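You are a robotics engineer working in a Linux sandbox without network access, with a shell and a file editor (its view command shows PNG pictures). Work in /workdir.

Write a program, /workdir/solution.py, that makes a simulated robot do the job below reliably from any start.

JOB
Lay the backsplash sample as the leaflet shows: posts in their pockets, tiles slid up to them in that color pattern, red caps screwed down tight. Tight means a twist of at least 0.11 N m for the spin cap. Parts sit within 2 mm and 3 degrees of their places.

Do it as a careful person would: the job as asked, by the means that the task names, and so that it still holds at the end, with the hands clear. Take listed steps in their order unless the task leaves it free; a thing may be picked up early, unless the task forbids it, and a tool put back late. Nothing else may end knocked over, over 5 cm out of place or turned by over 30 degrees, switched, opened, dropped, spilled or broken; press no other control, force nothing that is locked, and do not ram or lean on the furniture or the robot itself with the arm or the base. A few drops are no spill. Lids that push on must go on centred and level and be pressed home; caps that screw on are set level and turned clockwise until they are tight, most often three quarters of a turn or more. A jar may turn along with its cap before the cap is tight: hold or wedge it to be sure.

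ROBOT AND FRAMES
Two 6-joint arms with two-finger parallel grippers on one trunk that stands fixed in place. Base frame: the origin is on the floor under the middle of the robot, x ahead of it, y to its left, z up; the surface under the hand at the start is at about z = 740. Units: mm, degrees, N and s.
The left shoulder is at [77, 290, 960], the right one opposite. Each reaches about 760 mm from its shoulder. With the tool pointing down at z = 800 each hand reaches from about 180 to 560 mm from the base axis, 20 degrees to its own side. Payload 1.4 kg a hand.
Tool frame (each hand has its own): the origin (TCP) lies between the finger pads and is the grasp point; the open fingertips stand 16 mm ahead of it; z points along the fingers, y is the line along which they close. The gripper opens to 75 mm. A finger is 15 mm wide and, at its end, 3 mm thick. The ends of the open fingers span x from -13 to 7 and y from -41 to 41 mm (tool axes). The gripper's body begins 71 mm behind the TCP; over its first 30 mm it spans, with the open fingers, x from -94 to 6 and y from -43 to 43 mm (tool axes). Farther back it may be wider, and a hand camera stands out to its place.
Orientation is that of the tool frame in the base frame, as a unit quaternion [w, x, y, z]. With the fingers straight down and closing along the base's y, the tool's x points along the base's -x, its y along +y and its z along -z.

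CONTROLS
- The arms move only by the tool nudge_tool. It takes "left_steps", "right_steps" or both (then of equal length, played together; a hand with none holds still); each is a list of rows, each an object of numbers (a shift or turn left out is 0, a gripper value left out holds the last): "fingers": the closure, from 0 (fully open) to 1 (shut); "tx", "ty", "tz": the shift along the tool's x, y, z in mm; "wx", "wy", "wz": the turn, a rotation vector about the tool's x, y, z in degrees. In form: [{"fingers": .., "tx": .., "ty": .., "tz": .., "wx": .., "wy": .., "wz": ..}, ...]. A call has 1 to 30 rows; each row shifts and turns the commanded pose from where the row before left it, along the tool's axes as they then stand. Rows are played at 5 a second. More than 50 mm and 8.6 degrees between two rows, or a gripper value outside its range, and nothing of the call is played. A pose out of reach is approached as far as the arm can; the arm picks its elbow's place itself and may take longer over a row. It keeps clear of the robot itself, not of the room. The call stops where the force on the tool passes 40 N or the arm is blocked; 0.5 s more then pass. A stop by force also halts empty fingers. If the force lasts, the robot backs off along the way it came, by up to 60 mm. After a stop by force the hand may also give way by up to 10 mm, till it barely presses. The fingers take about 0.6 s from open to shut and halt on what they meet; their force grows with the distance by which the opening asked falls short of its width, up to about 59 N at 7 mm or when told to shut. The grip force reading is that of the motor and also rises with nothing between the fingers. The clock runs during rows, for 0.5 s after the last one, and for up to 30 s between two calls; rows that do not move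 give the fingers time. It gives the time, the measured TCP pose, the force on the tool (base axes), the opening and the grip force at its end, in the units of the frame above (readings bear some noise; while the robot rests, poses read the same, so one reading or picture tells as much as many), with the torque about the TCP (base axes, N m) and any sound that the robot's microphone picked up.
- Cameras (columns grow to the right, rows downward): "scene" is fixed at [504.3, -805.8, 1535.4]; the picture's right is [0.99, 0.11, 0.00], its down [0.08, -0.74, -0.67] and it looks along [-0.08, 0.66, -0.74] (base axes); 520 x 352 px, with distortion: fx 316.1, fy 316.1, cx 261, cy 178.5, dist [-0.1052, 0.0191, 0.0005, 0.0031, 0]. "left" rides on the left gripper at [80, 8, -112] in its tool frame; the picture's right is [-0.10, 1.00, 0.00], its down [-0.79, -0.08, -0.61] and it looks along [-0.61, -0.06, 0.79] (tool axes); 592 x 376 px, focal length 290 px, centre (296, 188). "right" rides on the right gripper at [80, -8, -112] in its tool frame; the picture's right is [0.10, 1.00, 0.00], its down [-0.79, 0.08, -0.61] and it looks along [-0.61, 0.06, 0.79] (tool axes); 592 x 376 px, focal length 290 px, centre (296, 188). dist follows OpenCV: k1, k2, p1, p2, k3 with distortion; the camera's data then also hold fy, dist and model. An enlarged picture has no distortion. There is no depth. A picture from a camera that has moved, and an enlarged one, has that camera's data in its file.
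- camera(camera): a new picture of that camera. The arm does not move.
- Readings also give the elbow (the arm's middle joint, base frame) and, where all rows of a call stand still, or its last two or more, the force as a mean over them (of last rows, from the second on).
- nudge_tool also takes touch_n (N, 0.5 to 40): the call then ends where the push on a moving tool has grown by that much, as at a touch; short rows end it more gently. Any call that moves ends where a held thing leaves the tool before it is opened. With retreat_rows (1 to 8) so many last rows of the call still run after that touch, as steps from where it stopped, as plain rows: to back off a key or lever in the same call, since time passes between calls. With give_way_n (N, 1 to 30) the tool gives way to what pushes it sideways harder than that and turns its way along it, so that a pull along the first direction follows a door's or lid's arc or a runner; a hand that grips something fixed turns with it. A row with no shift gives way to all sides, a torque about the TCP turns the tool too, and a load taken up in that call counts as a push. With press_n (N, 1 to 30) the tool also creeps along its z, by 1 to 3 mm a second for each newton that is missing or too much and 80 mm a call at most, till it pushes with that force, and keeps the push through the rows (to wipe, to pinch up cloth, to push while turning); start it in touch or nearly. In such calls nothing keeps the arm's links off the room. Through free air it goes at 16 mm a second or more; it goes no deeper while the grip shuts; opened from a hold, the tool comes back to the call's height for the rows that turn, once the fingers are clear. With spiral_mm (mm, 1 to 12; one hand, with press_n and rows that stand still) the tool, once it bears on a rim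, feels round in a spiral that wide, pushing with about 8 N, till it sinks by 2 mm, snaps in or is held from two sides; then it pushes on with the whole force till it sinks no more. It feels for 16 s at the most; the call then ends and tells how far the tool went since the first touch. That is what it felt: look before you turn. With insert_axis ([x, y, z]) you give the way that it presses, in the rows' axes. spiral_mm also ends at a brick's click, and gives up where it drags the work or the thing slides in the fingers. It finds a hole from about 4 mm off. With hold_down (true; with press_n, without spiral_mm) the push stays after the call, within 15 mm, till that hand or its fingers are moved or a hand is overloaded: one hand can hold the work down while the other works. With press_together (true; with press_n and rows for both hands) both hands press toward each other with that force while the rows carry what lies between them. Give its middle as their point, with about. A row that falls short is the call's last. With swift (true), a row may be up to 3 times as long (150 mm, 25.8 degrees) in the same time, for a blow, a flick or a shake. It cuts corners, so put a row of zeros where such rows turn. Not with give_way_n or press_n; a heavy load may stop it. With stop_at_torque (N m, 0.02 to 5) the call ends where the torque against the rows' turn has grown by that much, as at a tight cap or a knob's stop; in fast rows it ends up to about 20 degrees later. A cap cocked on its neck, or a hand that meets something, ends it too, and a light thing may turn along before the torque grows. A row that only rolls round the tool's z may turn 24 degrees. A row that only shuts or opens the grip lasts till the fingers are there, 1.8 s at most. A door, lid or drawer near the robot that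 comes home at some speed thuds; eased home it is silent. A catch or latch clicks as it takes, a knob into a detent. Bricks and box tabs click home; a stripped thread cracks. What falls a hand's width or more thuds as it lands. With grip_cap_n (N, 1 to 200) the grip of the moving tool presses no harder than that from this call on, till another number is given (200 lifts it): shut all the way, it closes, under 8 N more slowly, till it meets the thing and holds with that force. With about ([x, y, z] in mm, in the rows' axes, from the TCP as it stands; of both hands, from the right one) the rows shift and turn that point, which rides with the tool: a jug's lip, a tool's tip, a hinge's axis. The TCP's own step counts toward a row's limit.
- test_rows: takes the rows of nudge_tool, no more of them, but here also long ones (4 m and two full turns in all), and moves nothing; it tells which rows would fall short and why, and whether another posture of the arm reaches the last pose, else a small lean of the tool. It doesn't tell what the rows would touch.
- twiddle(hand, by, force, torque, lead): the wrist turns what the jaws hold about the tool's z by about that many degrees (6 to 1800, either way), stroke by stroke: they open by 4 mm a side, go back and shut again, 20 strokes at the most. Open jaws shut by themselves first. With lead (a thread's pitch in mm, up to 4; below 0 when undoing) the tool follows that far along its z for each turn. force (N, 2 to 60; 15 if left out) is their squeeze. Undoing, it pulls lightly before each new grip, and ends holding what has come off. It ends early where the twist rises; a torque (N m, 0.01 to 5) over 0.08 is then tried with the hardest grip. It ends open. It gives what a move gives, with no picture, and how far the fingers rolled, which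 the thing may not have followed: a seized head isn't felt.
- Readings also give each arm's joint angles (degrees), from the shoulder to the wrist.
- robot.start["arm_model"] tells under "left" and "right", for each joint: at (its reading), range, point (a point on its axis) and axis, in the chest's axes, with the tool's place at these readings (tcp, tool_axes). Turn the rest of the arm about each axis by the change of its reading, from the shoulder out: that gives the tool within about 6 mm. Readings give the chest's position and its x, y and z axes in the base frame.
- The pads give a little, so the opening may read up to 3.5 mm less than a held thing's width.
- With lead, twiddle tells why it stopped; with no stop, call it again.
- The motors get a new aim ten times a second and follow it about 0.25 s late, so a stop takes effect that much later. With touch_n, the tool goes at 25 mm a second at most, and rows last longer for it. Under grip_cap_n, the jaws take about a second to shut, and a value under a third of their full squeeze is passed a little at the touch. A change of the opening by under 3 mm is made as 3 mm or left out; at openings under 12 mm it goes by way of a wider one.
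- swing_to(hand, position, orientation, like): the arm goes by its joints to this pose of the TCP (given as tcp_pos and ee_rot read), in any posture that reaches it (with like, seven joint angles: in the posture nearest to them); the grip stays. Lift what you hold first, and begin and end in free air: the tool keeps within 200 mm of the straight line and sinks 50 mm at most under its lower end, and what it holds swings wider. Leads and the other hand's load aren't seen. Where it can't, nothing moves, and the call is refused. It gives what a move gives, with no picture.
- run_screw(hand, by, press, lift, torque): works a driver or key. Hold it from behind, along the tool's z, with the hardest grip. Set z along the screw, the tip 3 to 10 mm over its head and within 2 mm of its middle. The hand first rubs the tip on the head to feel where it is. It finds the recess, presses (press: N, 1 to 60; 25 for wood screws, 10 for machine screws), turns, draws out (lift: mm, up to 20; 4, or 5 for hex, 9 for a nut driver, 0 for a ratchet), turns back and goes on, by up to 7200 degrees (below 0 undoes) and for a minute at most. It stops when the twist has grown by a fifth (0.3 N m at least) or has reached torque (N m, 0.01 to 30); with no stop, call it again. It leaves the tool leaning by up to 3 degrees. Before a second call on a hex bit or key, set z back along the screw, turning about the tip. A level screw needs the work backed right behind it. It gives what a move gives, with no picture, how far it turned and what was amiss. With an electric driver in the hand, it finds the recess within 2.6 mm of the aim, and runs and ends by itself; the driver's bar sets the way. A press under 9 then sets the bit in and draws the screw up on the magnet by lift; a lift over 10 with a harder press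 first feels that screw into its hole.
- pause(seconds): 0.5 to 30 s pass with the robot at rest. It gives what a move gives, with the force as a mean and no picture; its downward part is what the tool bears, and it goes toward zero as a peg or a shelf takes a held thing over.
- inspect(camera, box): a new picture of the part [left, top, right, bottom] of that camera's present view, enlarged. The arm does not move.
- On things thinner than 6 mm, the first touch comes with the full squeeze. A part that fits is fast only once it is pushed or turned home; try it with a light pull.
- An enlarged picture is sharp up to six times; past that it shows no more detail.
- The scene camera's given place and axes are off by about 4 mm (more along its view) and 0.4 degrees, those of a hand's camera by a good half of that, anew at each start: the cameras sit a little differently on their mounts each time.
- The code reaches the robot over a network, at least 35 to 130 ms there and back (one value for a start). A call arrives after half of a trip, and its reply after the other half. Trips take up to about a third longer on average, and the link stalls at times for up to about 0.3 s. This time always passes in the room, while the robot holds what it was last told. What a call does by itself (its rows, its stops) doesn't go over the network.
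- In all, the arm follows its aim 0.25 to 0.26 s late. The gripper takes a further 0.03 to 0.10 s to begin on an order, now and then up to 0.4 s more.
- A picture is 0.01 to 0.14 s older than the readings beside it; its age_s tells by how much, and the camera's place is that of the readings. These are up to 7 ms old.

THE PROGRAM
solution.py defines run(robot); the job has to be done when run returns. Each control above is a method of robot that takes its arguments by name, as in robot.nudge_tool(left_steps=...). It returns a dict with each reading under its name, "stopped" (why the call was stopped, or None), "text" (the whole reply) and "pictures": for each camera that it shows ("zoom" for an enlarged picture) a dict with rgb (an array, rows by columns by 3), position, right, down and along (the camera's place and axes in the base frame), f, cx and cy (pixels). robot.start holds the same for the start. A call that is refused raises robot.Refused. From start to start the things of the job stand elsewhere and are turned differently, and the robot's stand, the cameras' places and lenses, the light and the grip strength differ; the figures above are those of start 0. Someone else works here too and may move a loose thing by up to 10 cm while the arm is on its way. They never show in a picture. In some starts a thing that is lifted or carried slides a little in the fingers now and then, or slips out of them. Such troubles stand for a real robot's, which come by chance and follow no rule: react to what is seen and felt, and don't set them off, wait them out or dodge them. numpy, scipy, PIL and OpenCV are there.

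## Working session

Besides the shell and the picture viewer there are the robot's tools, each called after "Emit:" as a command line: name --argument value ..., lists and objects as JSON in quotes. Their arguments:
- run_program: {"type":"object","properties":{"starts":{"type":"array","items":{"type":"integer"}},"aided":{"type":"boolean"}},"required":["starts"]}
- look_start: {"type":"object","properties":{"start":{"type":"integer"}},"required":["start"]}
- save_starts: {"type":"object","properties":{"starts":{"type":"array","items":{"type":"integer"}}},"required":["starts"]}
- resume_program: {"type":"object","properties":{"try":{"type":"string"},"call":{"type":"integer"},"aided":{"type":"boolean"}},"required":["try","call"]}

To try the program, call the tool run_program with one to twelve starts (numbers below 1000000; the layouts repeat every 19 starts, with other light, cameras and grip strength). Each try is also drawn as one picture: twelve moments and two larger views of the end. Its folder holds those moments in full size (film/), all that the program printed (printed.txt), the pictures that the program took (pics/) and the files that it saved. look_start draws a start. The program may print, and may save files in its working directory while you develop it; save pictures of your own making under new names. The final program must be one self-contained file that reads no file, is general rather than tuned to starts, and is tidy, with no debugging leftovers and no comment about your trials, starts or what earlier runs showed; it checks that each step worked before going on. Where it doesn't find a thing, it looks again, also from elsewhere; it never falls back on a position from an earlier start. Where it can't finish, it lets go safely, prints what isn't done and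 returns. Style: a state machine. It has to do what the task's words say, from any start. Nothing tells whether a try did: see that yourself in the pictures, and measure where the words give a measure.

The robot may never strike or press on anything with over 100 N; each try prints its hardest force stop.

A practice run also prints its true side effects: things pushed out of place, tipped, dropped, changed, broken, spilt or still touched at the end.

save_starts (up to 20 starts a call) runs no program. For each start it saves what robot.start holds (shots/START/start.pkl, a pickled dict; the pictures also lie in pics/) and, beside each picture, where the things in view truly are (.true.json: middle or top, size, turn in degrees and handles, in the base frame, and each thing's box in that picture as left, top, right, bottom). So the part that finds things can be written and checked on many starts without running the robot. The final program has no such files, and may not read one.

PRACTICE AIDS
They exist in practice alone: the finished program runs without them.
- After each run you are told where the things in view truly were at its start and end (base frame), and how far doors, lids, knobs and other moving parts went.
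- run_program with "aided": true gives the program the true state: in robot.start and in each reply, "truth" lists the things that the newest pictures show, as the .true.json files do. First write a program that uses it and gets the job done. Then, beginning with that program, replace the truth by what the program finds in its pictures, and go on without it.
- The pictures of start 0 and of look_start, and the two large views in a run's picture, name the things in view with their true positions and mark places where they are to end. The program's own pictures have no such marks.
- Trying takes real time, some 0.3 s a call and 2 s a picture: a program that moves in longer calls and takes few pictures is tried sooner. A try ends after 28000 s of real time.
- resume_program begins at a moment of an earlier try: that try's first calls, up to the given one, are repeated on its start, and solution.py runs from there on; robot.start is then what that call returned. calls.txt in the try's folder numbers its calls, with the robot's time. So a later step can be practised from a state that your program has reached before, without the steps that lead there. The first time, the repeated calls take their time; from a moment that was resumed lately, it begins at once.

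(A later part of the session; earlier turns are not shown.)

```bash
cd /workdir; cat parts/c_vision.py
```

```text
# ---------------------------------------------------------------- pictures

class View:
    """A picture from a hand's camera, with the readings that go with it."""

    def __init__(self, picture, arm):
        self.rgb = np.asarray(picture['rgb'], np.float32)
        self.f, self.centre = picture['f'], np.array([picture['cx'], picture['cy']])
        self.arm, self.q, self.gap = arm, arm.q.copy(), arm.gap

    @property
    def tool(self):
        return self.arm.true_pose(self.q)

    @property
    def camera(self):
        return self.tool @ self.arm.mount

    def project(self, points):
        """Pixels for points in the camera's frame."""
        return self.centre + self.f * points[..., :2] / np.maximum(points[..., 2:], 5.)

    def sample(self, image, pixels, outside=0):
        x, y = np.float32(pixels[..., 0] - 0.5), np.float32(pixels[..., 1] - 0.5)
        return cv2.remap(image, x, y, cv2.INTER_LINEAR, borderMode=cv2.BORDER_CONSTANT, borderValue=outside)

    def shade(self, solids, margin):
        """A mask of the pixels that these solids (in the camera's frame) hide, grown by a margin in mm."""
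        mask = np.zeros(self.rgb.shape[:2], np.uint8)
        for solid in solids:
            if solid[:, 2].min() > 5:
                hull = cv2.convexHull(np.int32(np.clip(self.project(solid), -9000, 9000)))
                cv2.fillConvexPoly(mask, hull, 255)
                cv2.polylines(mask, [hull], True, 255, int(np.clip(2 * margin * self.f / solid[:, 2].max(), 1, 80)))
        return mask

    def hidden(self, solids=(), margin=1.5):
        """A mask of what the gripper and these solids (in the base frame) hide."""
        from_tool, from_base = inv(self.arm.mount), inv(self.camera)
        return self.shade([apply(from_tool, s) for s in gripper_solids(self.gap)]
                          + [apply(from_base, s) for s in solids], margin)


def trace(contour, T, view, spacing):
    """Points along a contour, as seen with the thing at T in the camera's frame, and their outward normals."""
    ring = contour.vertices
    if contour.form == 'solid':
        ring = ring[cv2.convexHull(np.float32(view.project(apply(T, ring))), clockwise=True, returnPoints=False).ravel()]
    if contour.form in ('solid', 'face'):
        ring = np.r_[ring, ring[:1]]
    sides = np.diff(ring, axis=0)
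    lengths = norm(sides)
    ends = np.cumsum(lengths)
    along = np.arange(spacing / 2, ends[-1], spacing * (2 if ends[-1] > 600 else 1))
    index = np.searchsorted(ends, along)
    left = ends[index] - along
    keep = (lengths[index] < 10) | (np.minimum(left, lengths[index] - left) > 1.5)
    index, left = index[keep], left[keep]
    tangents = sides[index] / lengths[index, None]
    points = ring[index + 1] - tangents * left[:, None]
    step = view.project(apply(T, points + 0.1 * tangents)) - view.project(apply(T, points))
    return points, np.c_[-step[:, 1], step[:, 0]] / (norm(step)[:, None] + 1e-9)


def match(shape, T, view, mask, reach):
    """Searches across each contour, within reach (mm). Gives points, normals, found pixels and strengths."""
    rows = []
    for number, contour in enumerate(shape.contours):
        points, normals = trace(contour, T, view, shape.spacing)
        seen = apply(T, points)
        pixels = view.project(seen)
        covers = [c.vertices for c in shape.contours if c.form == 'solid' and c is not contour]
        covers = covers if contour.form == 'solid' else shape.solids[1:] if contour.wall else []
        blind = mask | view.shade([apply(T, c) for c in covers], 1.) if covers else mask
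        free = (view.sample(blind, pixels[None], 255)[0] == 0) & (seen[:, 2] > 30) if len(points) else []
        if not np.any(free):
            continue
        points, normals, seen, pixels = points[free], normals[free], seen[free], pixels[free]
        scale = view.f / np.median(seen[:, 2])
        blur = max(0.7, 0.3 * scale)
        pad = 3 * blur + scale * (4 if contour.form == 'ridge' else contour.wall)
        offsets = np.arange(-np.ceil(reach * scale + pad), np.ceil(reach * scale + pad) + 0.1, 0.5)
        rays = pixels[:, None] + offsets[:, None] * normals[:, None]
        tone = contour.tone(view.sample(view.rgb, rays))
        blocked = view.sample(blind, rays, 255) > 0
        if contour.form == 'ridge':
            width = max(1.6 * scale, 1.)
            score = 2.5 * (gaussian_filter1d(tone, 1.5 * width, axis=1) - gaussian_filter1d(tone, 4 * width, axis=1))
        else:
            score = -5 * blur * gaussian_filter1d(tone, 2 * blur, axis=1, order=1)
        score[cv2.dilate(np.uint8(blocked), np.ones((1, 2 * int(2 * blur) + 1))) > 0] = 0
        if contour.wall:
            drop = ((view.project(apply(T, points - contour.wall * UP)) - pixels) * normals).sum(1)
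            lower = np.minimum(np.arange(len(offsets)) + np.int32(2 * np.maximum(drop, 0))[:, None], len(offsets) - 1)
            score = np.sqrt(np.maximum(score, 0) + 0.003)
            score = (0.6 * score + 0.4 * np.take_along_axis(score, lower, 1)) ** 2
        near = np.exp(-0.5 * (offsets / (reach * scale)) ** 2) * (abs(offsets) <= 1.2 * reach * scale + 1)
        peak = np.pad((score[:, 1:-1] >= score[:, :-2]) & (score[:, 1:-1] > score[:, 2:]), ((0, 0), (1, 1)))
        best = np.clip((score * near * peak).argmax(1), 1, len(offsets) - 2)
        a, b, c = (score[np.arange(len(best)), best + k] for k in (-1, 0, 1))
        found = offsets[best] + 0.25 * np.clip((a - c) / np.minimum(a - 2 * b + c, -1e-9), -1, 1)
        strength = np.clip(b / 0.12, 0, 1) * (b > 0.04) * (near[best] > 0)
        rows.append(np.c_[points, normals, pixels + found[:, None] * normals, strength, np.full(len(b), number)])
    return np.concatenate(rows) if rows else np.zeros((0, 9))


@dataclass
class Fit:
    """A measured pose. Support is the share of the contour in sight that agrees with it, length that part in mm."""
    pose: np.ndarray
    support: float
    length: float
    information: np.ndarray
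    surprise: float = 0.

    def good(self, support=0.6, length=40.):
        return self.support >= support and self.length >= length

    def doubt(self):
        """The standard deviations of the pose, along and about its own axes."""
        return np.sqrt(np.diag(np.linalg.inv(self.information)))


def fit(shape, views, guess, spread, reaches=(6, 3, 1.5, 1), covers=(), masks=None):
    """Moves a shape from the guess, which is good to this spread in its own axes, onto its edges in the pictures."""
    masks = masks or [view.hidden(covers) for view in views]
    cameras = [inv(view.camera) for view in views]
    prior = np.diag(1 / np.square(np.asarray(spread, float)))
    pose, information, agree = guess, prior, np.zeros(0)
    for reach in reaches:
        found = [match(shape, C @ pose, view, mask, reach) for C, view, mask in zip(cameras, views, masks)]
        if sum(len(m) for m in found) < 6:
            return Fit(guess, 0., 0., prior)
        for slack in (0.5, 0.3, 0.2, 0.15):
            information, gradient, agree = prior.copy(), prior @ twist(inv(guess) @ pose), []
            for C, view, m in zip(cameras, views, found):
                T = C @ pose
                seen = apply(T, m[:, :3])
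                depth = seen[:, 2]
                miss = ((view.project(seen) - m[:, 5:7]) * m[:, 3:5]).sum(1) * depth / view.f
                pull = np.c_[m[:, 3:5], -(m[:, 3:5] * seen[:, :2]).sum(1) / depth] @ T[:3, :3]
                J = np.c_[pull, np.radians(np.cross(m[:, :3], pull))]
                noise = np.hypot(0.25, 0.6 * depth / view.f)
                weight = m[:, 7] / noise ** 2 / 2 / (1 + (miss / np.maximum(slack * reach, 0.7 * noise)) ** 2)
                information += J.T @ (J * weight[:, None])
                gradient += J.T @ (miss * weight)
                agree.append((m[:, 7] > 0) & (abs(miss) < 1.5 * noise))
            pose = pose @ untwist(-np.linalg.solve(information, gradient))
            agree = np.concatenate(agree)
    off = twist(inv(guess) @ pose)
    return Fit(pose, agree.mean(), agree.sum() * shape.spacing / len(views), information, np.sqrt(off @ prior @ off))


# ---------------------------------------------------------------- finding things

WORK_AREA = ((130., 760.), (-790., 560.))


class Plan:
    """A picture laid out flat at a height, as seen from above: rows run along y, columns along x."""

    def __init__(self, view, z, step=1., covers=(), radius=430.):
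        self.step, self.z, self.eye = step, z, view.camera[:3, 3]
        axes = [np.arange(max(low, c - radius), max(min(high, c + radius), low + 9), step)
                for (low, high), c in zip(WORK_AREA, self.eye)]
        self.origin = np.array([axes[0][0], axes[1][0]])
        x, y = np.meshgrid(*axes)
        seen = apply(inv(view.camera), np.dstack([x, y, np.full(x.shape, z)]))
        pixels = view.project(seen)
        self.rgb = view.sample(cv2.GaussianBlur(view.rgb, (0, 0), 0.6), pixels)
        self.valid = (view.sample(view.hidden(covers), pixels, 255) == 0) & (seen[..., 2] > 30)
        self.valid[[0, -1]] = self.valid[:, [0, -1]] = False
        self.rim = cv2.dilate(np.uint8(~self.valid), np.ones((5, 5))) > 0

    def blobs(self, mask, opening):
        """Rectangles round the patches of a mask: pose, length, width, fill, and the share of outline cut off."""
        kernel = cv2.getStructuringElement(cv2.MORPH_ELLIPSE, (opening, opening))
        mask = cv2.morphologyEx(np.uint8(mask & self.valid), cv2.MORPH_OPEN, kernel)
        for outline in cv2.findContours(mask, cv2.RETR_EXTERNAL, cv2.CHAIN_APPROX_NONE)[0]:
            if 60 < len(outline) < 600:
                centre, (a, b), angle = cv2.minAreaRect(outline)
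                pose = flat(*(self.origin + self.step * np.array(centre)), self.z, angle + 90 * (b > a))
                cut = self.rim[outline[:, 0, 1], outline[:, 0, 0]].mean()
                yield pose, max(a, b) * self.step, min(a, b) * self.step, cv2.contourArea(outline) / (a * b + 1), cut

    def masks(self, kind):
        rgb = self.rgb
        if kind == 'cap':
            return [(share(rgb, (1, -2, 1)) > level) & (rgb[..., 0] > 1.6 * rgb[..., 2]) for level in (0.19, 0.25)]
        if 'green' in kind:
            tint = np.minimum(share(rgb, (-1, 1, 0)), share(rgb, (0, 1, -1)) + 0.01)
            return [tint > level for level in (0.012, 0.03, 0.06)]
        if 'blue' in kind:
            tint = np.minimum(share(rgb, (-0.5, 0, 0.5)), share(rgb, (0, -1, 1)))
            return [tint > level for level in (0.02, 0.05, 0.09)]
        warmth = share(rgb, (1, 0, -1))
        plain = (share(rgb, (-1, 1, 0)) < 0.035) & (warmth > -0.08)
        return [plain & (warmth < limit) & (rgb[..., 2] > level)
                for limit, levels in ((0.1, (45, 70, 95, 120, 145, 165, 185, 200, 215)), (0.06, (45, 95)), (0.03, (45, 95)))
                for level in levels]

    def guesses(self, kind):
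        """Rough poses of the patches that have a thing's colour and size."""
        length, width = sorted(SHAPES[kind].size, reverse=True)
        found = []
        for mask in self.masks(kind):
            for pose, a, b, fill, cut in self.blobs(mask, 13 if kind == 'post' else 7):
                if kind == 'cap':
                    fits = 27 < b < 52 and a < 85 and fill > 0.6
                elif kind == 'post':
                    fits = 22 < b < 48 and 30 < a < 62 and fill > 0.7
                else:
                    fits = 0.85 < a / length < 1.2 and 0.8 < b / width < 1.3 and fill > 0.62
                if fits and cut < 0.3:
                    found.append((cut - fill + abs(a / length - 1) + abs(b / width - 1), pose))
        kept = []
        for _, pose in sorted(found, key=lambda f: f[0]):
            if all(apart(pose, other) > 15 for other in kept):
                kept.append(pose)
        return kept


def board_guesses(view, covers=()):
    """Rough poses of the board, from the pattern of its yellow ribs on grey."""
    plan = Plan(view, BOARD_TOP + 2, 1.5, covers)
    tone = np.float32(yellow(plan.rgb))
    around = cv2.morphologyEx(tone, cv2.MORPH_OPEN, np.ones((7, 7)))
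    ribs = np.float32((tone - around > 0.15) & (cv2.dilate(around, np.ones((7, 7))) < 0.25) & ~plan.rim)
    if ribs.sum() < 60:
        return []
    grey = np.float32(((abs(around) < 0.25) - 1.) * plan.valid)
    small = [cv2.resize(image, None, fx=1 / 3, fy=1 / 3, interpolation=cv2.INTER_AREA) for image in (ribs, grey)]
    step, half = 4.5, 48
    near = cv2.GaussianBlur(small[0], (0, 0), 1.)
    best = []
    for yaw in range(0, 360, 4):
        lines, area = np.zeros((2, 2 * half + 1, 2 * half + 1), np.float32)
        spot = lambda points: np.int32(np.round(apply(turn(z=yaw), points)[:, :2] / step + half))
        cv2.polylines(lines, [spot(c.vertices) for c in SHAPES['board'].contours if c.form == 'ridge'], False, 1)
        cv2.fillConvexPoly(area, spot(rectangle(350, 180, 0)), 1)
        score = (cv2.filter2D(near, -1, lines, borderType=cv2.BORDER_CONSTANT)
                 + 0.015 * cv2.filter2D(small[1], -1, area, borderType=cv2.BORDER_CONSTANT))
        _, top, _, place = cv2.minMaxLoc(score)
        best.append((top, flat(*(plan.origin + step * np.array(place) + 1.5), BOARD_TOP, yaw)))
    top, pose = max(best, key=lambda b: b[0])
    return [pose, pose @ turn(z=180)] if top > 3 else []


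def find_board(view, covers=()):
    """The board in one picture, whichever way it lies, or None."""
    fits = [fit(SHAPES['board'], [view], guess, (15, 15, 12, 4, 4, 4), (14, 10, 6, 3, 2), covers)
            for guess in board_guesses(view, covers)]
    fits.sort(key=lambda f: -f.support)
    if fits and fits[0].good(0.7, 450) and fits[0].support > fits[1].support + 0.04:
        return fits[0]
    return None


def refine(kind, views, rough, height, covers=(), slack=1.):
    """Fits a loose thing that stands upright near a rough pose, with its underside at about this height."""
    pose = levelled(rough, height)
    if kind.endswith('tile'):
        return fit(SHAPES[kind], views, pose, (10, 10, 4 * slack, 1.5 * slack, 1.5 * slack, 8), (8, 4, 2, 1.5), covers)
    spread = (10, 10, 4 * slack, 10, 10, 20)
    starts = [pose @ turn(z=90), pose] if kind == 'post' else [pose]
    fits = [fit(SHAPES[kind], views, start, spread, (8, 6, 4, 2.5, 1.5, 1), covers) for start in starts]
    return max(fits, key=lambda f: f.support - 0.04 * f.surprise ** 2)


def find_parts(view, kinds, covers=(), slack=1.):
    """The loose things of these kinds that a picture shows, as pairs of kind and fit."""
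    found, plans = [], {}
    for kind in kinds:
        underside, level = {'post': (744., 747.), 'cap': (744., 757.)}.get(kind, (BOARD_TOP, BOARD_TOP + 7))
        if level not in plans:
            plans[level] = Plan(view, level, covers=covers)
        for rough in plans[level].guesses(kind):
            result = refine(kind, [view], rough, underside, covers, slack)
            if result.good(0.6, 0.9 * sum(SHAPES[kind].size)) and result.surprise < 4:
                found.append((kind, result))
    return found
```

```bash
cd /workdir; cat parts/d_robot.py
```

```text
# ---------------------------------------------------------------- the robot

FULL_GAP = 75.
ROW_SHIFT, ROW_TURN, MAX_ROWS = 48., 8.3, 30
FRICTION = np.array([0.2, 0.85, 0.45, 0.25, 0.33, 0.28])
MID_POSTURE = np.array([0., 35., 90., 50., 0., 0.])


class Setback(Exception):
    """A step did not go as planned."""


def read_pose(reply, hand):
    w, x, y, z = reply[hand + '_ee_rot']
    return frame(Rotation.from_quat([x, y, z, w]).as_matrix(), reply[hand + '_tcp_pos'])


def camera_pose(picture):
    U, _, V = np.linalg.svd(np.array([picture['right'], picture['down'], picture['along']]).T)
    return frame(U @ V, picture['position'])


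def joint_error(q, terms):
    """How far the joints truly stand from their readings: an offset and a slope for each, and the wrist's sag."""
    error = terms[:6] + terms[6:12] * np.radians(q - MID_POSTURE)
    error[3] += terms[12] * np.radians(q[1] + q[2] + q[3] - 180)
    return error


class Calibration:
    """A Kalman filter over both arms' joint errors and the board's place, fed with pictures of the board."""
    TERMS = {'left': slice(0, 13), 'right': slice(13, 26)}
    VIEW_NOISE = np.diag([0.8, 0.8, 0.8, 0.25, 0.25, 0.2]) ** 2

    def __init__(self):
        mean = np.r_[np.zeros(6), -0.5, -0.5, -0.5, 0., -2., 0., -1.5]
        spread = np.r_[1., 1.5, 1.5, 2., 2., 2.5, np.full(7, 0.8)]
        self.state = np.r_[mean, mean, np.zeros(3)]
        self.covariance = np.diag(np.r_[spread, spread, np.zeros(3)] ** 2)
        self.knows_board = False

    @property
    def board(self):
        return flat(*self.state[26:28], BOARD_TOP, self.state[28])

    def update(self, view, result):
        seen = view.arm.mount @ inv(view.camera) @ result.pose
        moved = apart(result.pose, self.board) > 40 or abs(wrap(yaw_of(result.pose) - self.state[28])) > 12
        if not self.knows_board or moved or not self.correct(view, seen, result, 60):
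            self.state[26:] = *result.pose[:2, 3], yaw_of(result.pose)
            self.covariance[26:] = self.covariance[:, 26:] = 0
            self.covariance[26:, 26:] = np.diag([50., 50., 10.]) ** 2
            self.knows_board = self.correct(view, seen, result, np.inf)

    def correct(self, view, seen, result, gate):
        def miss(x):
            tool = forward(view.arm.hand, view.q + joint_error(view.q, x[self.TERMS[view.arm.hand]]))
            return twist(inv(flat(*x[26:28], BOARD_TOP, x[28])) @ tool @ seen)

        P = self.covariance + np.diag(np.r_[np.zeros(26), 0.3, 0.3, 0.1] ** 2)
        x = self.state
        for _ in range(3):
            r = miss(x)
            H = np.array([(miss(x + 0.01 * e) - r) / 0.01 for e in np.eye(len(x))]).T
            S = H @ P @ H.T + np.linalg.inv(result.information) + self.VIEW_NOISE
            innovation = -r - H @ (self.state - x)
            gain = P @ H.T @ np.linalg.inv(S)
            x = self.state + gain @ innovation
        if innovation @ np.linalg.solve(S, innovation) > gate:
            return False
        self.state, self.covariance = x, P - gain @ S @ gain.T
        return True


def rows_between(A, B):
    """The rows of nudge_tool that lead straight from one commanded pose to another."""
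    way, spin = B[:3, 3] - A[:3, 3], rotvec(A[:3, :3].T @ B[:3, :3])
    count = int(max(1, np.ceil(norm(way) / ROW_SHIFT), np.ceil(norm(spin) / ROW_TURN)))
    poses = [frame(A[:3, :3] @ rot(*spin * s), A[:3, 3] + way * s) for s in np.linspace(0, 1, count + 1)]
    return [dict(zip(('tx', 'ty', 'tz', 'wx', 'wy', 'wz'), map(float, twist(inv(P) @ Q))))
            for P, Q in zip(poses, poses[1:])]


class Arm:
    """One arm. Poses given to it and taken from it are true ones, as far as the calibration knows."""

    def __init__(self, robot, hand, calibration):
        self.robot, self.hand, self.calibration = robot, hand, calibration
        self.read(robot.start)
        self.aim, self.bias = read_pose(robot.start, hand), np.zeros(6)
        self.mount = inv(self.aim) @ camera_pose(robot.start['pictures'][hand])
        self.first_view = View(robot.start['pictures'][hand], self)
        self.mount_known, self.blind, self.caution = False, {}, 0.

    def read(self, reply):
        self.reply = reply
        q = inverse(self.hand, read_pose(reply, self.hand))
        if q is None:
            j, s = reply[self.hand + '_joint angles'], SIDE[self.hand]
            q = np.array([-s * j[0], j[1], j[3], j[4], s * (j[5] - 90), s * j[6]])
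        self.q, self.gap = q, reply[self.hand + '_finger_gap']

    def error(self, q):
        return joint_error(q, self.calibration.state[Calibration.TERMS[self.hand]])

    def true_pose(self, q):
        return forward(self.hand, q + self.error(q))

    @property
    def pose(self):
        return self.true_pose(self.q)

    def joints_for(self, T, margin=0.):
        """The joint readings at which the tool is truly at T, or None where they pass the joints' ranges."""
        q = inverse(self.hand, T)
        if q is None:
            return None
        q = q - self.error(q - self.error(q))
        return q if np.all(q > JOINT_LOW + margin) and np.all(q < JOINT_HIGH - margin) else None

    def needed(self, T):
        q = self.joints_for(T)
        if q is None:
            raise Setback(f'a pose is out of the {self.hand} arm\'s reach')
        return q

    def raised(self, T, z):
        """T brought up to this height, and drawn toward the shoulder if the reach asks for it."""
        inward = arm_root(self.hand) - T[:3, 3]
        inward[2] = 0
        for pull in range(0, 120, 4):
            higher = shift(*(UP * max(z - T[2, 3], 0) + inward * pull / norm(inward))) @ T
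            if self.joints_for(higher) is not None:
                return higher
        raise Setback(f'the {self.hand} arm finds no way up')

    # -- moving

    def play(self, path, gap=None, rest=1, **options):
        """Commands these joint angles in turn, with the fingers at this gap."""
        rows = []
        for q in path:
            goal = forward(self.hand, q)
            rows += rows_between(self.aim, goal)
            self.aim = goal
        rows += [{'tx': 0.}] * rest
        if gap is not None:
            rows[0] = dict(rows[0], fingers=float(np.clip(1 - gap / FULL_GAP, 0, 1)))
        for first in range(0, len(rows), MAX_ROWS):
            self.read(self.robot.nudge_tool(**{self.hand + '_steps': rows[first:first + MAX_ROWS]}, **options))
            here = read_pose(self.reply, self.hand)
            if self.reply['stopped']:
                self.aim = here
                raise Setback(f'the {self.hand} arm was stopped: {self.reply["stopped"]}')
            if 'out of reach' in self.reply['text'] and norm(here[:3, 3] - self.aim[:3, 3]) > 15:
                self.aim, self.caution = here, self.caution + 5
                raise Setback(f'the {self.hand} arm fell short of its way')

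    def settle(self):
        """Gives the present aim as an absolute command, since the sum of many small steps drifts."""
        x, y, z, w = Rotation.from_matrix(self.aim[:3, :3]).as_quat().tolist()
        try:
            self.read(self.robot.swing_to(hand=self.hand, position=self.aim[:3, 3].tolist(), orientation=[w, x, y, z],
                                          like=list(self.reply[self.hand + '_joint angles'])))
        except self.robot.Refused:
            return
        self.bias = np.zeros(6)

    def lead(self, way):
        """How far ahead the command has to lie for the joints to go this way against their friction."""
        return self.bias + FRICTION * np.sign(way) * (abs(way) > np.array([0.04, 0.04, 0.04, 0.1, 0.1, 0.1]))

    def glide(self, poses, step=15., gap=None):
        """Goes through these poses on straight lines, so many mm a row."""
        path, here, q = [], self.pose, self.q
        for goal in poses:
            change = twist(inv(here) @ goal)
            count = int(max(1, np.ceil(norm(change[:3]) / step), np.ceil(norm(change[3:]) / min(step / 3, 7.6))))
            for s in np.arange(1, count + 1) / count:
                before, q = q, self.needed(here @ untwist(s * change))
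                path.append(q + self.lead(q - before))
            here = goal
        self.play(path, gap)

    def miss(self, T, point=(0., 0., 10.)):
        """How far the fingertips are from where T puts them, and the turn that is left, in base axes."""
        here = self.pose
        return np.r_[apply(T, point) - apply(here, point), rotvec(T[:3, :3] @ here[:3, :3].T)]

    def reach(self, T, tolerance=1., step=15.):
        """Goes to T. While the tool stays off it, the command leans further and the tolerance widens."""
        for allowed in tolerance + 0.5 * np.arange(6):
            self.glide([T], step)
            miss = self.miss(T)
            if norm(miss[:3]) < allowed and norm(miss[3:]) < 0.6 * allowed:
                return
            self.bias = self.bias + 0.3 * min(1, 4 / norm(miss)) * (self.needed(T) - self.q)
        if norm(miss[:3]) > tolerance + 5:
            raise Setback(f'the {self.hand} hand stays {norm(miss[:3]):.0f} mm from its aim')

    def travel(self, T, height, gap=None):
        """Goes up to this height, across by the joints, and down to T. A gap is given only with empty fingers."""
        self.bias = np.zeros(6)
        ends = [self.needed(self.raised(pose, height)) for pose in (self.pose, T)]
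        way = twist(inv(self.true_pose(ends[0])) @ self.true_pose(ends[1]))
        rows = max(norm(way[:3]) / 40, abs(ends[1] - ends[0]).max() / 7)
        count = int(np.ceil(rows)) + 1
        ease = lambda s: s - 0.5 * np.sin(2 * np.pi * s) / (2 * np.pi) * min(1, 4 / count)
        poses = [self.raised(self.true_pose(ends[0] + ease(k / count) * (ends[1] - ends[0])), height)
                 for k in range(count + 1)]
        path, q = [], self.q
        up, down = poses[0][2, 3] - self.pose[2, 3], poses[-1][2, 3] - T[2, 3]
        rise = [self.raised(self.pose, z) for z in np.arange(self.pose[2, 3] + 15, poses[0][2, 3], 25)]
        sink = [self.raised(T, z) for z in np.arange(T[2, 3], poses[-1][2, 3] - 1, 25)[::-1]]
        for pose in rise + poses[:1] * int(up > 1) + poses + sink + [T] * int(down <= 1):
            before, q = q, self.needed(pose)
            path.append(q + self.lead(q - before))
        self.play(path, gap, **({} if gap is None else {'grip_cap_n': 200.}))
        self.settle()

    def rise(self, z, gap=None):
        """Goes straight up to this height."""
        here = self.pose
        if z > here[2, 3] + 1:
            self.glide([self.raised(here, level) for level in np.linspace(here[2, 3], z, 4)[1:]], 15, gap)

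    def grip(self, force):
        self.play([], 0., 5, grip_cap_n=float(force))

    def release(self, gap):
        """Takes the push off what the fingers hold, and opens them."""
        self.play([self.q])
        self.play([], gap, 2)

    # -- seeing

    def look(self):
        return View(self.robot.camera(camera=self.hand)['pictures'][self.hand], self)

    def zoom(self, points, margin=5.):
        """An enlarged picture that holds these points."""
        size = np.array(self.first_view.rgb.shape[1::-1], float)
        seen = apply(inv(self.pose @ self.mount), points)
        pixels = np.clip(self.first_view.project(seen), 0, size)
        extent = np.ptp(pixels, axis=0) + 2 * margin * self.first_view.f / max(seen[:, 2].mean(), 30)
        half = size / 2 * np.clip((extent / size).max(), 0.18, 0.95)
        middle = np.clip((pixels.min(0) + pixels.max(0)) / 2, half, size - half)
        box = [int(round(v)) for v in (*(middle - half), *(middle + half))]
        return View(self.robot.inspect(camera=self.hand, box=box)['pictures']['zoom'], self)

    def in_sight(self, T, gap, points):
        """Which of these points the camera would see with the tool at T."""
        view = self.first_view
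        if gap not in self.blind:
            self.blind[gap] = view.shade([apply(inv(self.mount), solid) for solid in gripper_solids(gap)], 3.)
        return view.sample(self.blind[gap], view.project(apply(inv(T @ self.mount), points))[None], 255)[0] == 0

    def find_mount(self, view):
        """Finds how the camera sits on the hand, from the outline of the open fingers."""
        result = fit(finger_shape(view.gap), [view], view.tool, (2.5, 2.5, 2.5, 0.25, 0.25, 0.25), (7, 4, 2, 1),
                     masks=[np.zeros(view.rgb.shape[:2], np.uint8)])
        if result.good(0.75, 150):
            self.mount, self.mount_known = inv(result.pose) @ view.camera, True
```

```bash
cd /workdir; cat parts/e_plan.py
```

```text
# ---------------------------------------------------------------- what goes where, and by which grip

ROW_HOME, ROW_ENTRY = 26.4, 48.4
THREAD_START, THREAD_PITCH = 17., 3.
MARGIN_SPOTS = [(x, side) for x in (-130, -70, 0, 70, 130) for side in (-1, 1)]


@dataclass(frozen=True)
class Slot:
    """A place on the board, whose label lies at -y. Row 1 is the rear row and row -1 the front one."""
    kind: str
    x: float
    row: int = 0

    @property
    def home(self):
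        return shift(self.x, self.row * ROW_HOME, {'post': -POCKET_DEPTH, 'cap': TILE_HEIGHT}.get(self.kind, 0.))

    def __str__(self):
        return f"{('', 'rear ', 'front ')[self.row]}{('middle', 'right', 'left')[int(np.sign(self.x))]} {self.kind}"


STAGES = [
    [Slot('post', -PITCH), Slot('post', PITCH)],
    [Slot('green long tile', -PITCH, 1), Slot('white long tile', PITCH, 1)],
    [Slot('white half tile', -1.5 * PITCH, -1), Slot('green long tile', 0., -1), Slot('blue half tile', 1.5 * PITCH, -1)],
    [Slot('cap', -PITCH), Slot('cap', PITCH)],
]
SLOTS = [slot for stage in STAGES for slot in stage]


@dataclass(frozen=True)
class Handling:
    """The fingers' gaps before, in and after a grip, its force, and the turns that leave the thing looking the same."""
    opening: float
    width: float
    release: float
    force: float
    spins: tuple


def handling(kind):
    return {'post': Handling(32., 9.5, 28., 35., (0, 180)),
            'cap': Handling(44., 26.5, 44., 24., tuple(range(0, 360, 45)))}.get(kind, Handling(62., 49., 59., 40., (0, 180)))


@lru_cache(None)
def surface(kind):
    """Points that cover the tops of a thing's solids."""
    points = []
    for solid in SHAPES[kind].solids:
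        low, high = solid.min(0), solid.max(0)
        axes = [np.linspace(low[k], high[k], int((high[k] - low[k]) / 5) + 2) for k in (0, 1)]
        points += [(x, y, high[2]) for x in axes[0] for y in axes[1] if np.hypot(x, y) <= norm(solid[:, :2]).max() + 0.1]
    return np.array(points)


@dataclass(eq=False)
class Thing:
    """Credit tells how well the pictures bear a thing out."""
    kind: str
    pose: np.ndarray
    credit: float = np.inf

    @property
    def solids(self):
        return [apply(self.pose, solid) for solid in SHAPES[self.kind].solids]

    @property
    def corners(self):
        return np.concatenate(self.solids)

    @property
    def points(self):
        return apply(self.pose, surface(self.kind))

    def overlaps(self, other):
        def within(a, b):
            x, y, z = abs(apply(inv(a.pose), b.pose[:3, 3]))
            return x < SHAPES[a.kind].size[0] / 2 + 8 and y < SHAPES[a.kind].size[1] / 2 + 8 and z < 25
        return within(self, other) or within(other, self)


def points_of(things):
    return np.concatenate([thing.points for thing in things] + [np.zeros((0, 3))])


@lru_cache(None)
def gripper_hulls(gap):
    camera = block(50, 56, -150, -100) + (90, 0, 0)
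    pieces = gripper_solids(gap) + [camera]
    return [ConvexHull(piece).equations for piece in pieces], np.concatenate(pieces[-2:])


def crowding(T, gap, obstacles):
    """A cost for the gripper at T coming close to these points, or to the table with its body."""
    hulls, body = gripper_hulls(gap)
    if apply(T, body)[:, 2].min() < BOARD_TOP + 18:
        return np.inf
    near = apply(inv(T), obstacles[norm(obstacles - T[:3, 3]) < 170])
    if not len(near):
        return 0.
    room = min((near @ planes[:, :3].T + planes[:, 3]).max(1).min() for planes in hulls)
    return max(4 - room, 0.) if room > -1 else np.inf


def strain(arm, T, spare=1.):
    """A cost for the arm's posture at T. With less spare it may come closer to the joints' ends."""
    q = arm.joints_for(T, 2 + 4 * spare)
    if q is None or q[2] < 27 + 11 * spare or apart(T @ arm.mount, frame(p=arm_root(arm.hand))) < 130:
        return np.inf
    if room_from_stand(forward(arm.hand, q)) < 3 + 7 * spare + arm.caution:
        return np.inf
    return max(55 - q[2], 0) / 12 + max(abs(q[5]) - 85, 0) / 20 + max(abs(q[4]) - 40, 0) / 20


def fingertips(gap):
    """Points along the edges of the fingers' lowest parts, in the tool frame."""
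    pieces = gripper_solids(gap)[0:4:2]
    return np.concatenate([piece[:4] + s * (piece[4:] - piece[:4]) for piece in pieces for s in np.linspace(0, 0.6, 17)])


def cap_grip(pitch):
    return tool_pose((0, 0, 26), 0, pitch) @ shift(1.5, 0, 0)


@lru_cache(None)
def grips(kind):
    """The poses of the tool, in a thing's frame, in which it can be held, each with a cost."""
    if kind == 'cap':
        return [(cap_grip(pitch), -pitch / 12) for pitch in (0, -10, -18, -25)]
    if kind == 'post':
        return [(tool_pose((0, 0, 31), yaw, pitch) @ shift(3, 0, 0), -pitch / 12)
                for yaw in range(0, 180, 15) for pitch in (0, -10, -18, -25)]
    offsets = (10, 28, 45, -12, -30, -45) if 'long' in kind else (0, 15, -15)
    found = []
    for pitch, offset in itertools.product((0, 9, 17, 24, -10, -18), offsets):
        tips = apply(tool_pose((0, 0, 0), 0, pitch), fingertips(TILE_WIDTH))
        lift = 1.5 - tips[:, 2].min()
        middle = tips[tips[:, 2] + lift < TILE_HEIGHT, 0].mean()
        found.append((tool_pose((-offset - middle, 0, lift), 0, pitch), abs(pitch) / 15 + abs(offset - offsets[0]) / 35))
    return found


def ways_in(slot):
    """Paths into a slot, as a thing's poses on the board from hovering to resting, each with a cost.

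    Posts and tiles go in tilted and short of their places, and are then pushed up to the pocket's corner or the rib.
    """
    if slot.kind == 'cap':
        return [([shift(slot.x, 0, 36), shift(slot.x, 0, 9)], 0.)]
    ways = []
    if slot.kind == 'post':
        for i, j in itertools.product((-1, 1), repeat=2):
            corner = (i * FOOT[0] / 2, j * FOOT[1] / 2, 0)
            ways.append(([shift(slot.x + i * d, j * d, z) @ about(corner, turn(-j * tilt, i * tilt, 0))
                          for d, z, tilt in ((-2, 4, 5), (-2, -6, 5), (9, -6, 5), (9, -8, 0))], 0.))
        return ways
    half = SHAPES[slot.kind].size[0] / 2
    slope = 3.5 if 'long' in slot.kind else 5.5
    for lead, lean in itertools.product([-np.sign(slot.x)] if slot.x else (-1, 1), range(-12, 13, 3)):
        corner = (lead * half, -np.sign(lean) * TILE_WIDTH / 2, 0)
        ways.append(([shift(slot.x + lead * d, slot.row * ROW_ENTRY, z) @ about(corner, turn(y=lead * tilt) @ turn(x=lean))
                      for d, z, tilt in ((-2.5, 8, slope), (-2.5, -3, slope), (7, -3, slope), (7, -3, 0))], abs(lean) / 2))
    return ways


def ways_aside(kind, spot):
    """The path to a spot on the board's free margin, where a thing can change hands."""
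    x, side = spot
    place = shift(x, side * 90) if kind.endswith('tile') else flat(x, side * 80, 0, 90)
    return [([shift(z=8) @ place, shift(z=-3) @ place], abs(x) / 200)]


def best_take(arm, thing, grip, obstacles, spare=1.):
    """The cost of taking a thing by a grip, and the best of the thing's like poses for it."""
    manner = handling(thing.kind)
    options = []
    for spin in manner.spins:
        pose = thing.pose @ turn(z=spin)
        cost = strain(arm, pose @ grip, spare)
        options.append((cost + crowding(pose @ grip, manner.opening, obstacles) if cost < np.inf else cost, pose))
    return min(options, key=lambda option: option[0])


def best_put(arm, kind, grip, board, ways, obstacles, spare=1.):
    """The cost of putting a held thing down on one of these ways, and the best of them."""
    manner = handling(kind)
    best = (np.inf, None)
    for (way, cost), spin in itertools.product(sorted(ways, key=lambda w: w[1]), manner.spins):
        hovering, resting = (board @ pose @ turn(z=spin) @ grip for pose in (way[0], way[-1]))
        if cost < best[0]:
            cost += max(strain(arm, hovering, spare), strain(arm, resting, spare))
        if cost < best[0]:
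            cost += crowding(shift(z=3) @ resting, manner.release, obstacles)
        if cost < best[0]:
            best = (cost, [pose @ turn(z=spin) for pose in way])
    return best


@dataclass
class Route:
    """The next move of a thing on its way to a slot: along one of these ways, or drawn nearer by so many mm."""
    cost: float
    thing: Thing
    slot: Slot
    arm: Arm = None
    grip: np.ndarray = None
    ways: list = None
    aside: bool = False
    draw: float = 0.


def toward_robot(tile):
    """A frame at the foot of a tile's far side, with x along the way to the robot."""
    spin = -90 if tile.pose[0, 1] > 0 else 90
    return levelled(tile.pose, tile.pose[2, 3]) @ turn(z=spin) @ shift(-TILE_WIDTH / 2)


def find_route(arms, thing, slot, board, others, vacated):
    """The cheapest way to bring a thing to its slot: directly, by the margin, or after drawing it nearer.

    A tile is only drawn as far as other tiles have lain, which shows that the rails go on.
    """
    kind = thing.kind
    obstacles = points_of(others)
    options = [(arm, grip, cost) for arm in arms for grip, cost in grips(kind)]
    entry = ways_in(slot)
    beside = points_of([other for other in others if kind != 'cap' or other.kind != 'post'])

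    def takes(item):
        return np.array([cost + best_take(arm, item, grip, obstacles)[0] for arm, grip, cost in options])

    def puts(ways, points):
        return np.array([best_put(arm, kind, grip, board, ways, points)[0] for arm, grip, _ in options])

    finish = puts(entry, beside)
    legs = [(finish, entry)]
    if (takes(thing) + finish).min() > 4:
        for spot in MARGIN_SPOTS:
            ways = ways_aside(kind, spot)
            resting = Thing(kind, board @ shift(z=3) @ ways[0][0][-1])
            if apart(resting.pose, thing.pose) > 25 and not any(resting.overlaps(other) for other in others):
                legs.append((puts(ways, obstacles) + 5 + (takes(resting) + finish).min(), ways))

    def cheapest(item):
        start = takes(item)
        totals, ways = min(((start + costs, ways) for costs, ways in legs), key=lambda leg: leg[0].min())
        return Route(totals.min(), thing, slot, *options[totals.argmin()][:2], ways, ways is not entry)

    routes = [cheapest(thing)]
    if kind.endswith('tile') and routes[0].cost > 4 and apart(thing.pose, board) > 220:
        face = toward_robot(thing)
        rails = max([x for x, y, _ in apply(inv(face), np.reshape(vacated, (-1, 3))) if abs(y) < 35 and x < 220] + [25.])
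        for length in np.arange(15., min(rails, 110), 15.):
            moved = Thing(kind, shift(*face[:3, 0] * length) @ thing.pose)
            if len(obstacles) and norm(obstacles[:, None, :2] - moved.points[None, ::2, :2]).min() < 10:
                break
            routes.append(Route(cheapest(moved).cost + 3 + length / 40, thing, slot, draw=length))
    return min(routes, key=lambda route: route.cost)


def find_shove(arms, at_work, face, length, obstacles):
    """An arm, a gap and the tool's pose at first touch, to push an upright face along the x axis of its frame."""
    best = (np.inf, None)
    for yaw, pitch, side in itertools.product((0, 90, 180, 270), (0, 12, 22, -12, -22, -32), range(-40, 41, 8)):
        gap = 0. if yaw % 180 else 30.
        if (gap and side) or np.hypot(pitch, side) > 43:
            continue
        T = tool_pose((0, 0, 0), yaw, pitch, side)
        tips = apply(T, fingertips(gap))
        tips[:, 2] -= (lift := tips[:, 2].min() - 1.)
        low = tips[tips[:, 2] < TILE_HEIGHT]
        overhang = low[:, 0].max() - low[low[:, 2] < 4, 0].max()
        touch = face @ shift(-low[:, 0].max(), -low[:, 1].mean(), -lift) @ T
        way = face[:3, 0]
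        for arm in arms:
            cost = (abs(pitch) + abs(side)) / 14 + overhang / 2 + gap / 60 + 2 * (arm is not at_work)
            for T in (shift(*-11 * way) @ touch, shift(*length * way) @ touch):
                cost += strain(arm, T, 0.4) if cost < best[0] else 0
                cost += crowding(T, gap, obstacles) if cost < best[0] else 0
            if cost < best[0]:
                best = (cost, (arm, gap, touch))
    if best[1] is None:
        raise Setback('neither arm can push the tile')
    return best[1]


def find_strokes(arms, at_work, centre):
    """An arm, a grip, and the yaws between which it can turn a cap that stands here."""
    best = (np.inf, None)
    for arm, (grip, cost) in itertools.product(arms, grips('cap')):
        yaws = np.arange(-200, 201, 10)
        costs = np.array([strain(arm, centre @ turn(z=yaw) @ grip, 0.7) for yaw in yaws])
        for span in (6, 12, 18):
            for first in range(len(yaws) - span):
                total = cost + costs[first:first + span + 1].max() + 36 / span + 1.5 * (arm is not at_work)
                if total < best[0]:
                    best = (total, (arm, grip, yaws[first + span], yaws[first]))
    if best[1] is None:
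        raise Setback('neither arm can turn the cap')
    return best[1]


def find_vantage(arms, at_work, thing, height):
    """An arm, a gap and a pose of the tool, this far above a thing, from which the camera sees its outline."""
    outline = thing.points[abs(surface(thing.kind)[:, :2] / np.array(SHAPES[thing.kind].size)).max(1) > 0.45]
    best = (np.inf, None)
    for arm, gap in itertools.product(arms, (0., FULL_GAP)):
        for yaw, pitch, back in itertools.product(range(0, 360, 30), (0, -15), (0, 35, 70, 110, 160)):
            T = levelled(thing.pose, thing.pose[2, 3]) @ turn(z=yaw) @ tool_pose((-back, 0, height), 0, pitch)
            cost = strain(arm, T, 0.4) + back / 100 - pitch / 40 + 3 * (arm is not at_work)
            if cost < best[0]:
                cost += 8 * (1 - arm.in_sight(T, gap, outline).mean()) + abs(arm.joints_for(T) - arm.q).max() / 100
            if cost < best[0]:
                best = (cost, (arm, gap, T))
    if best[1] is None:
        raise Setback(f'neither hand can look at the {thing.kind}')
    return best[1]
```

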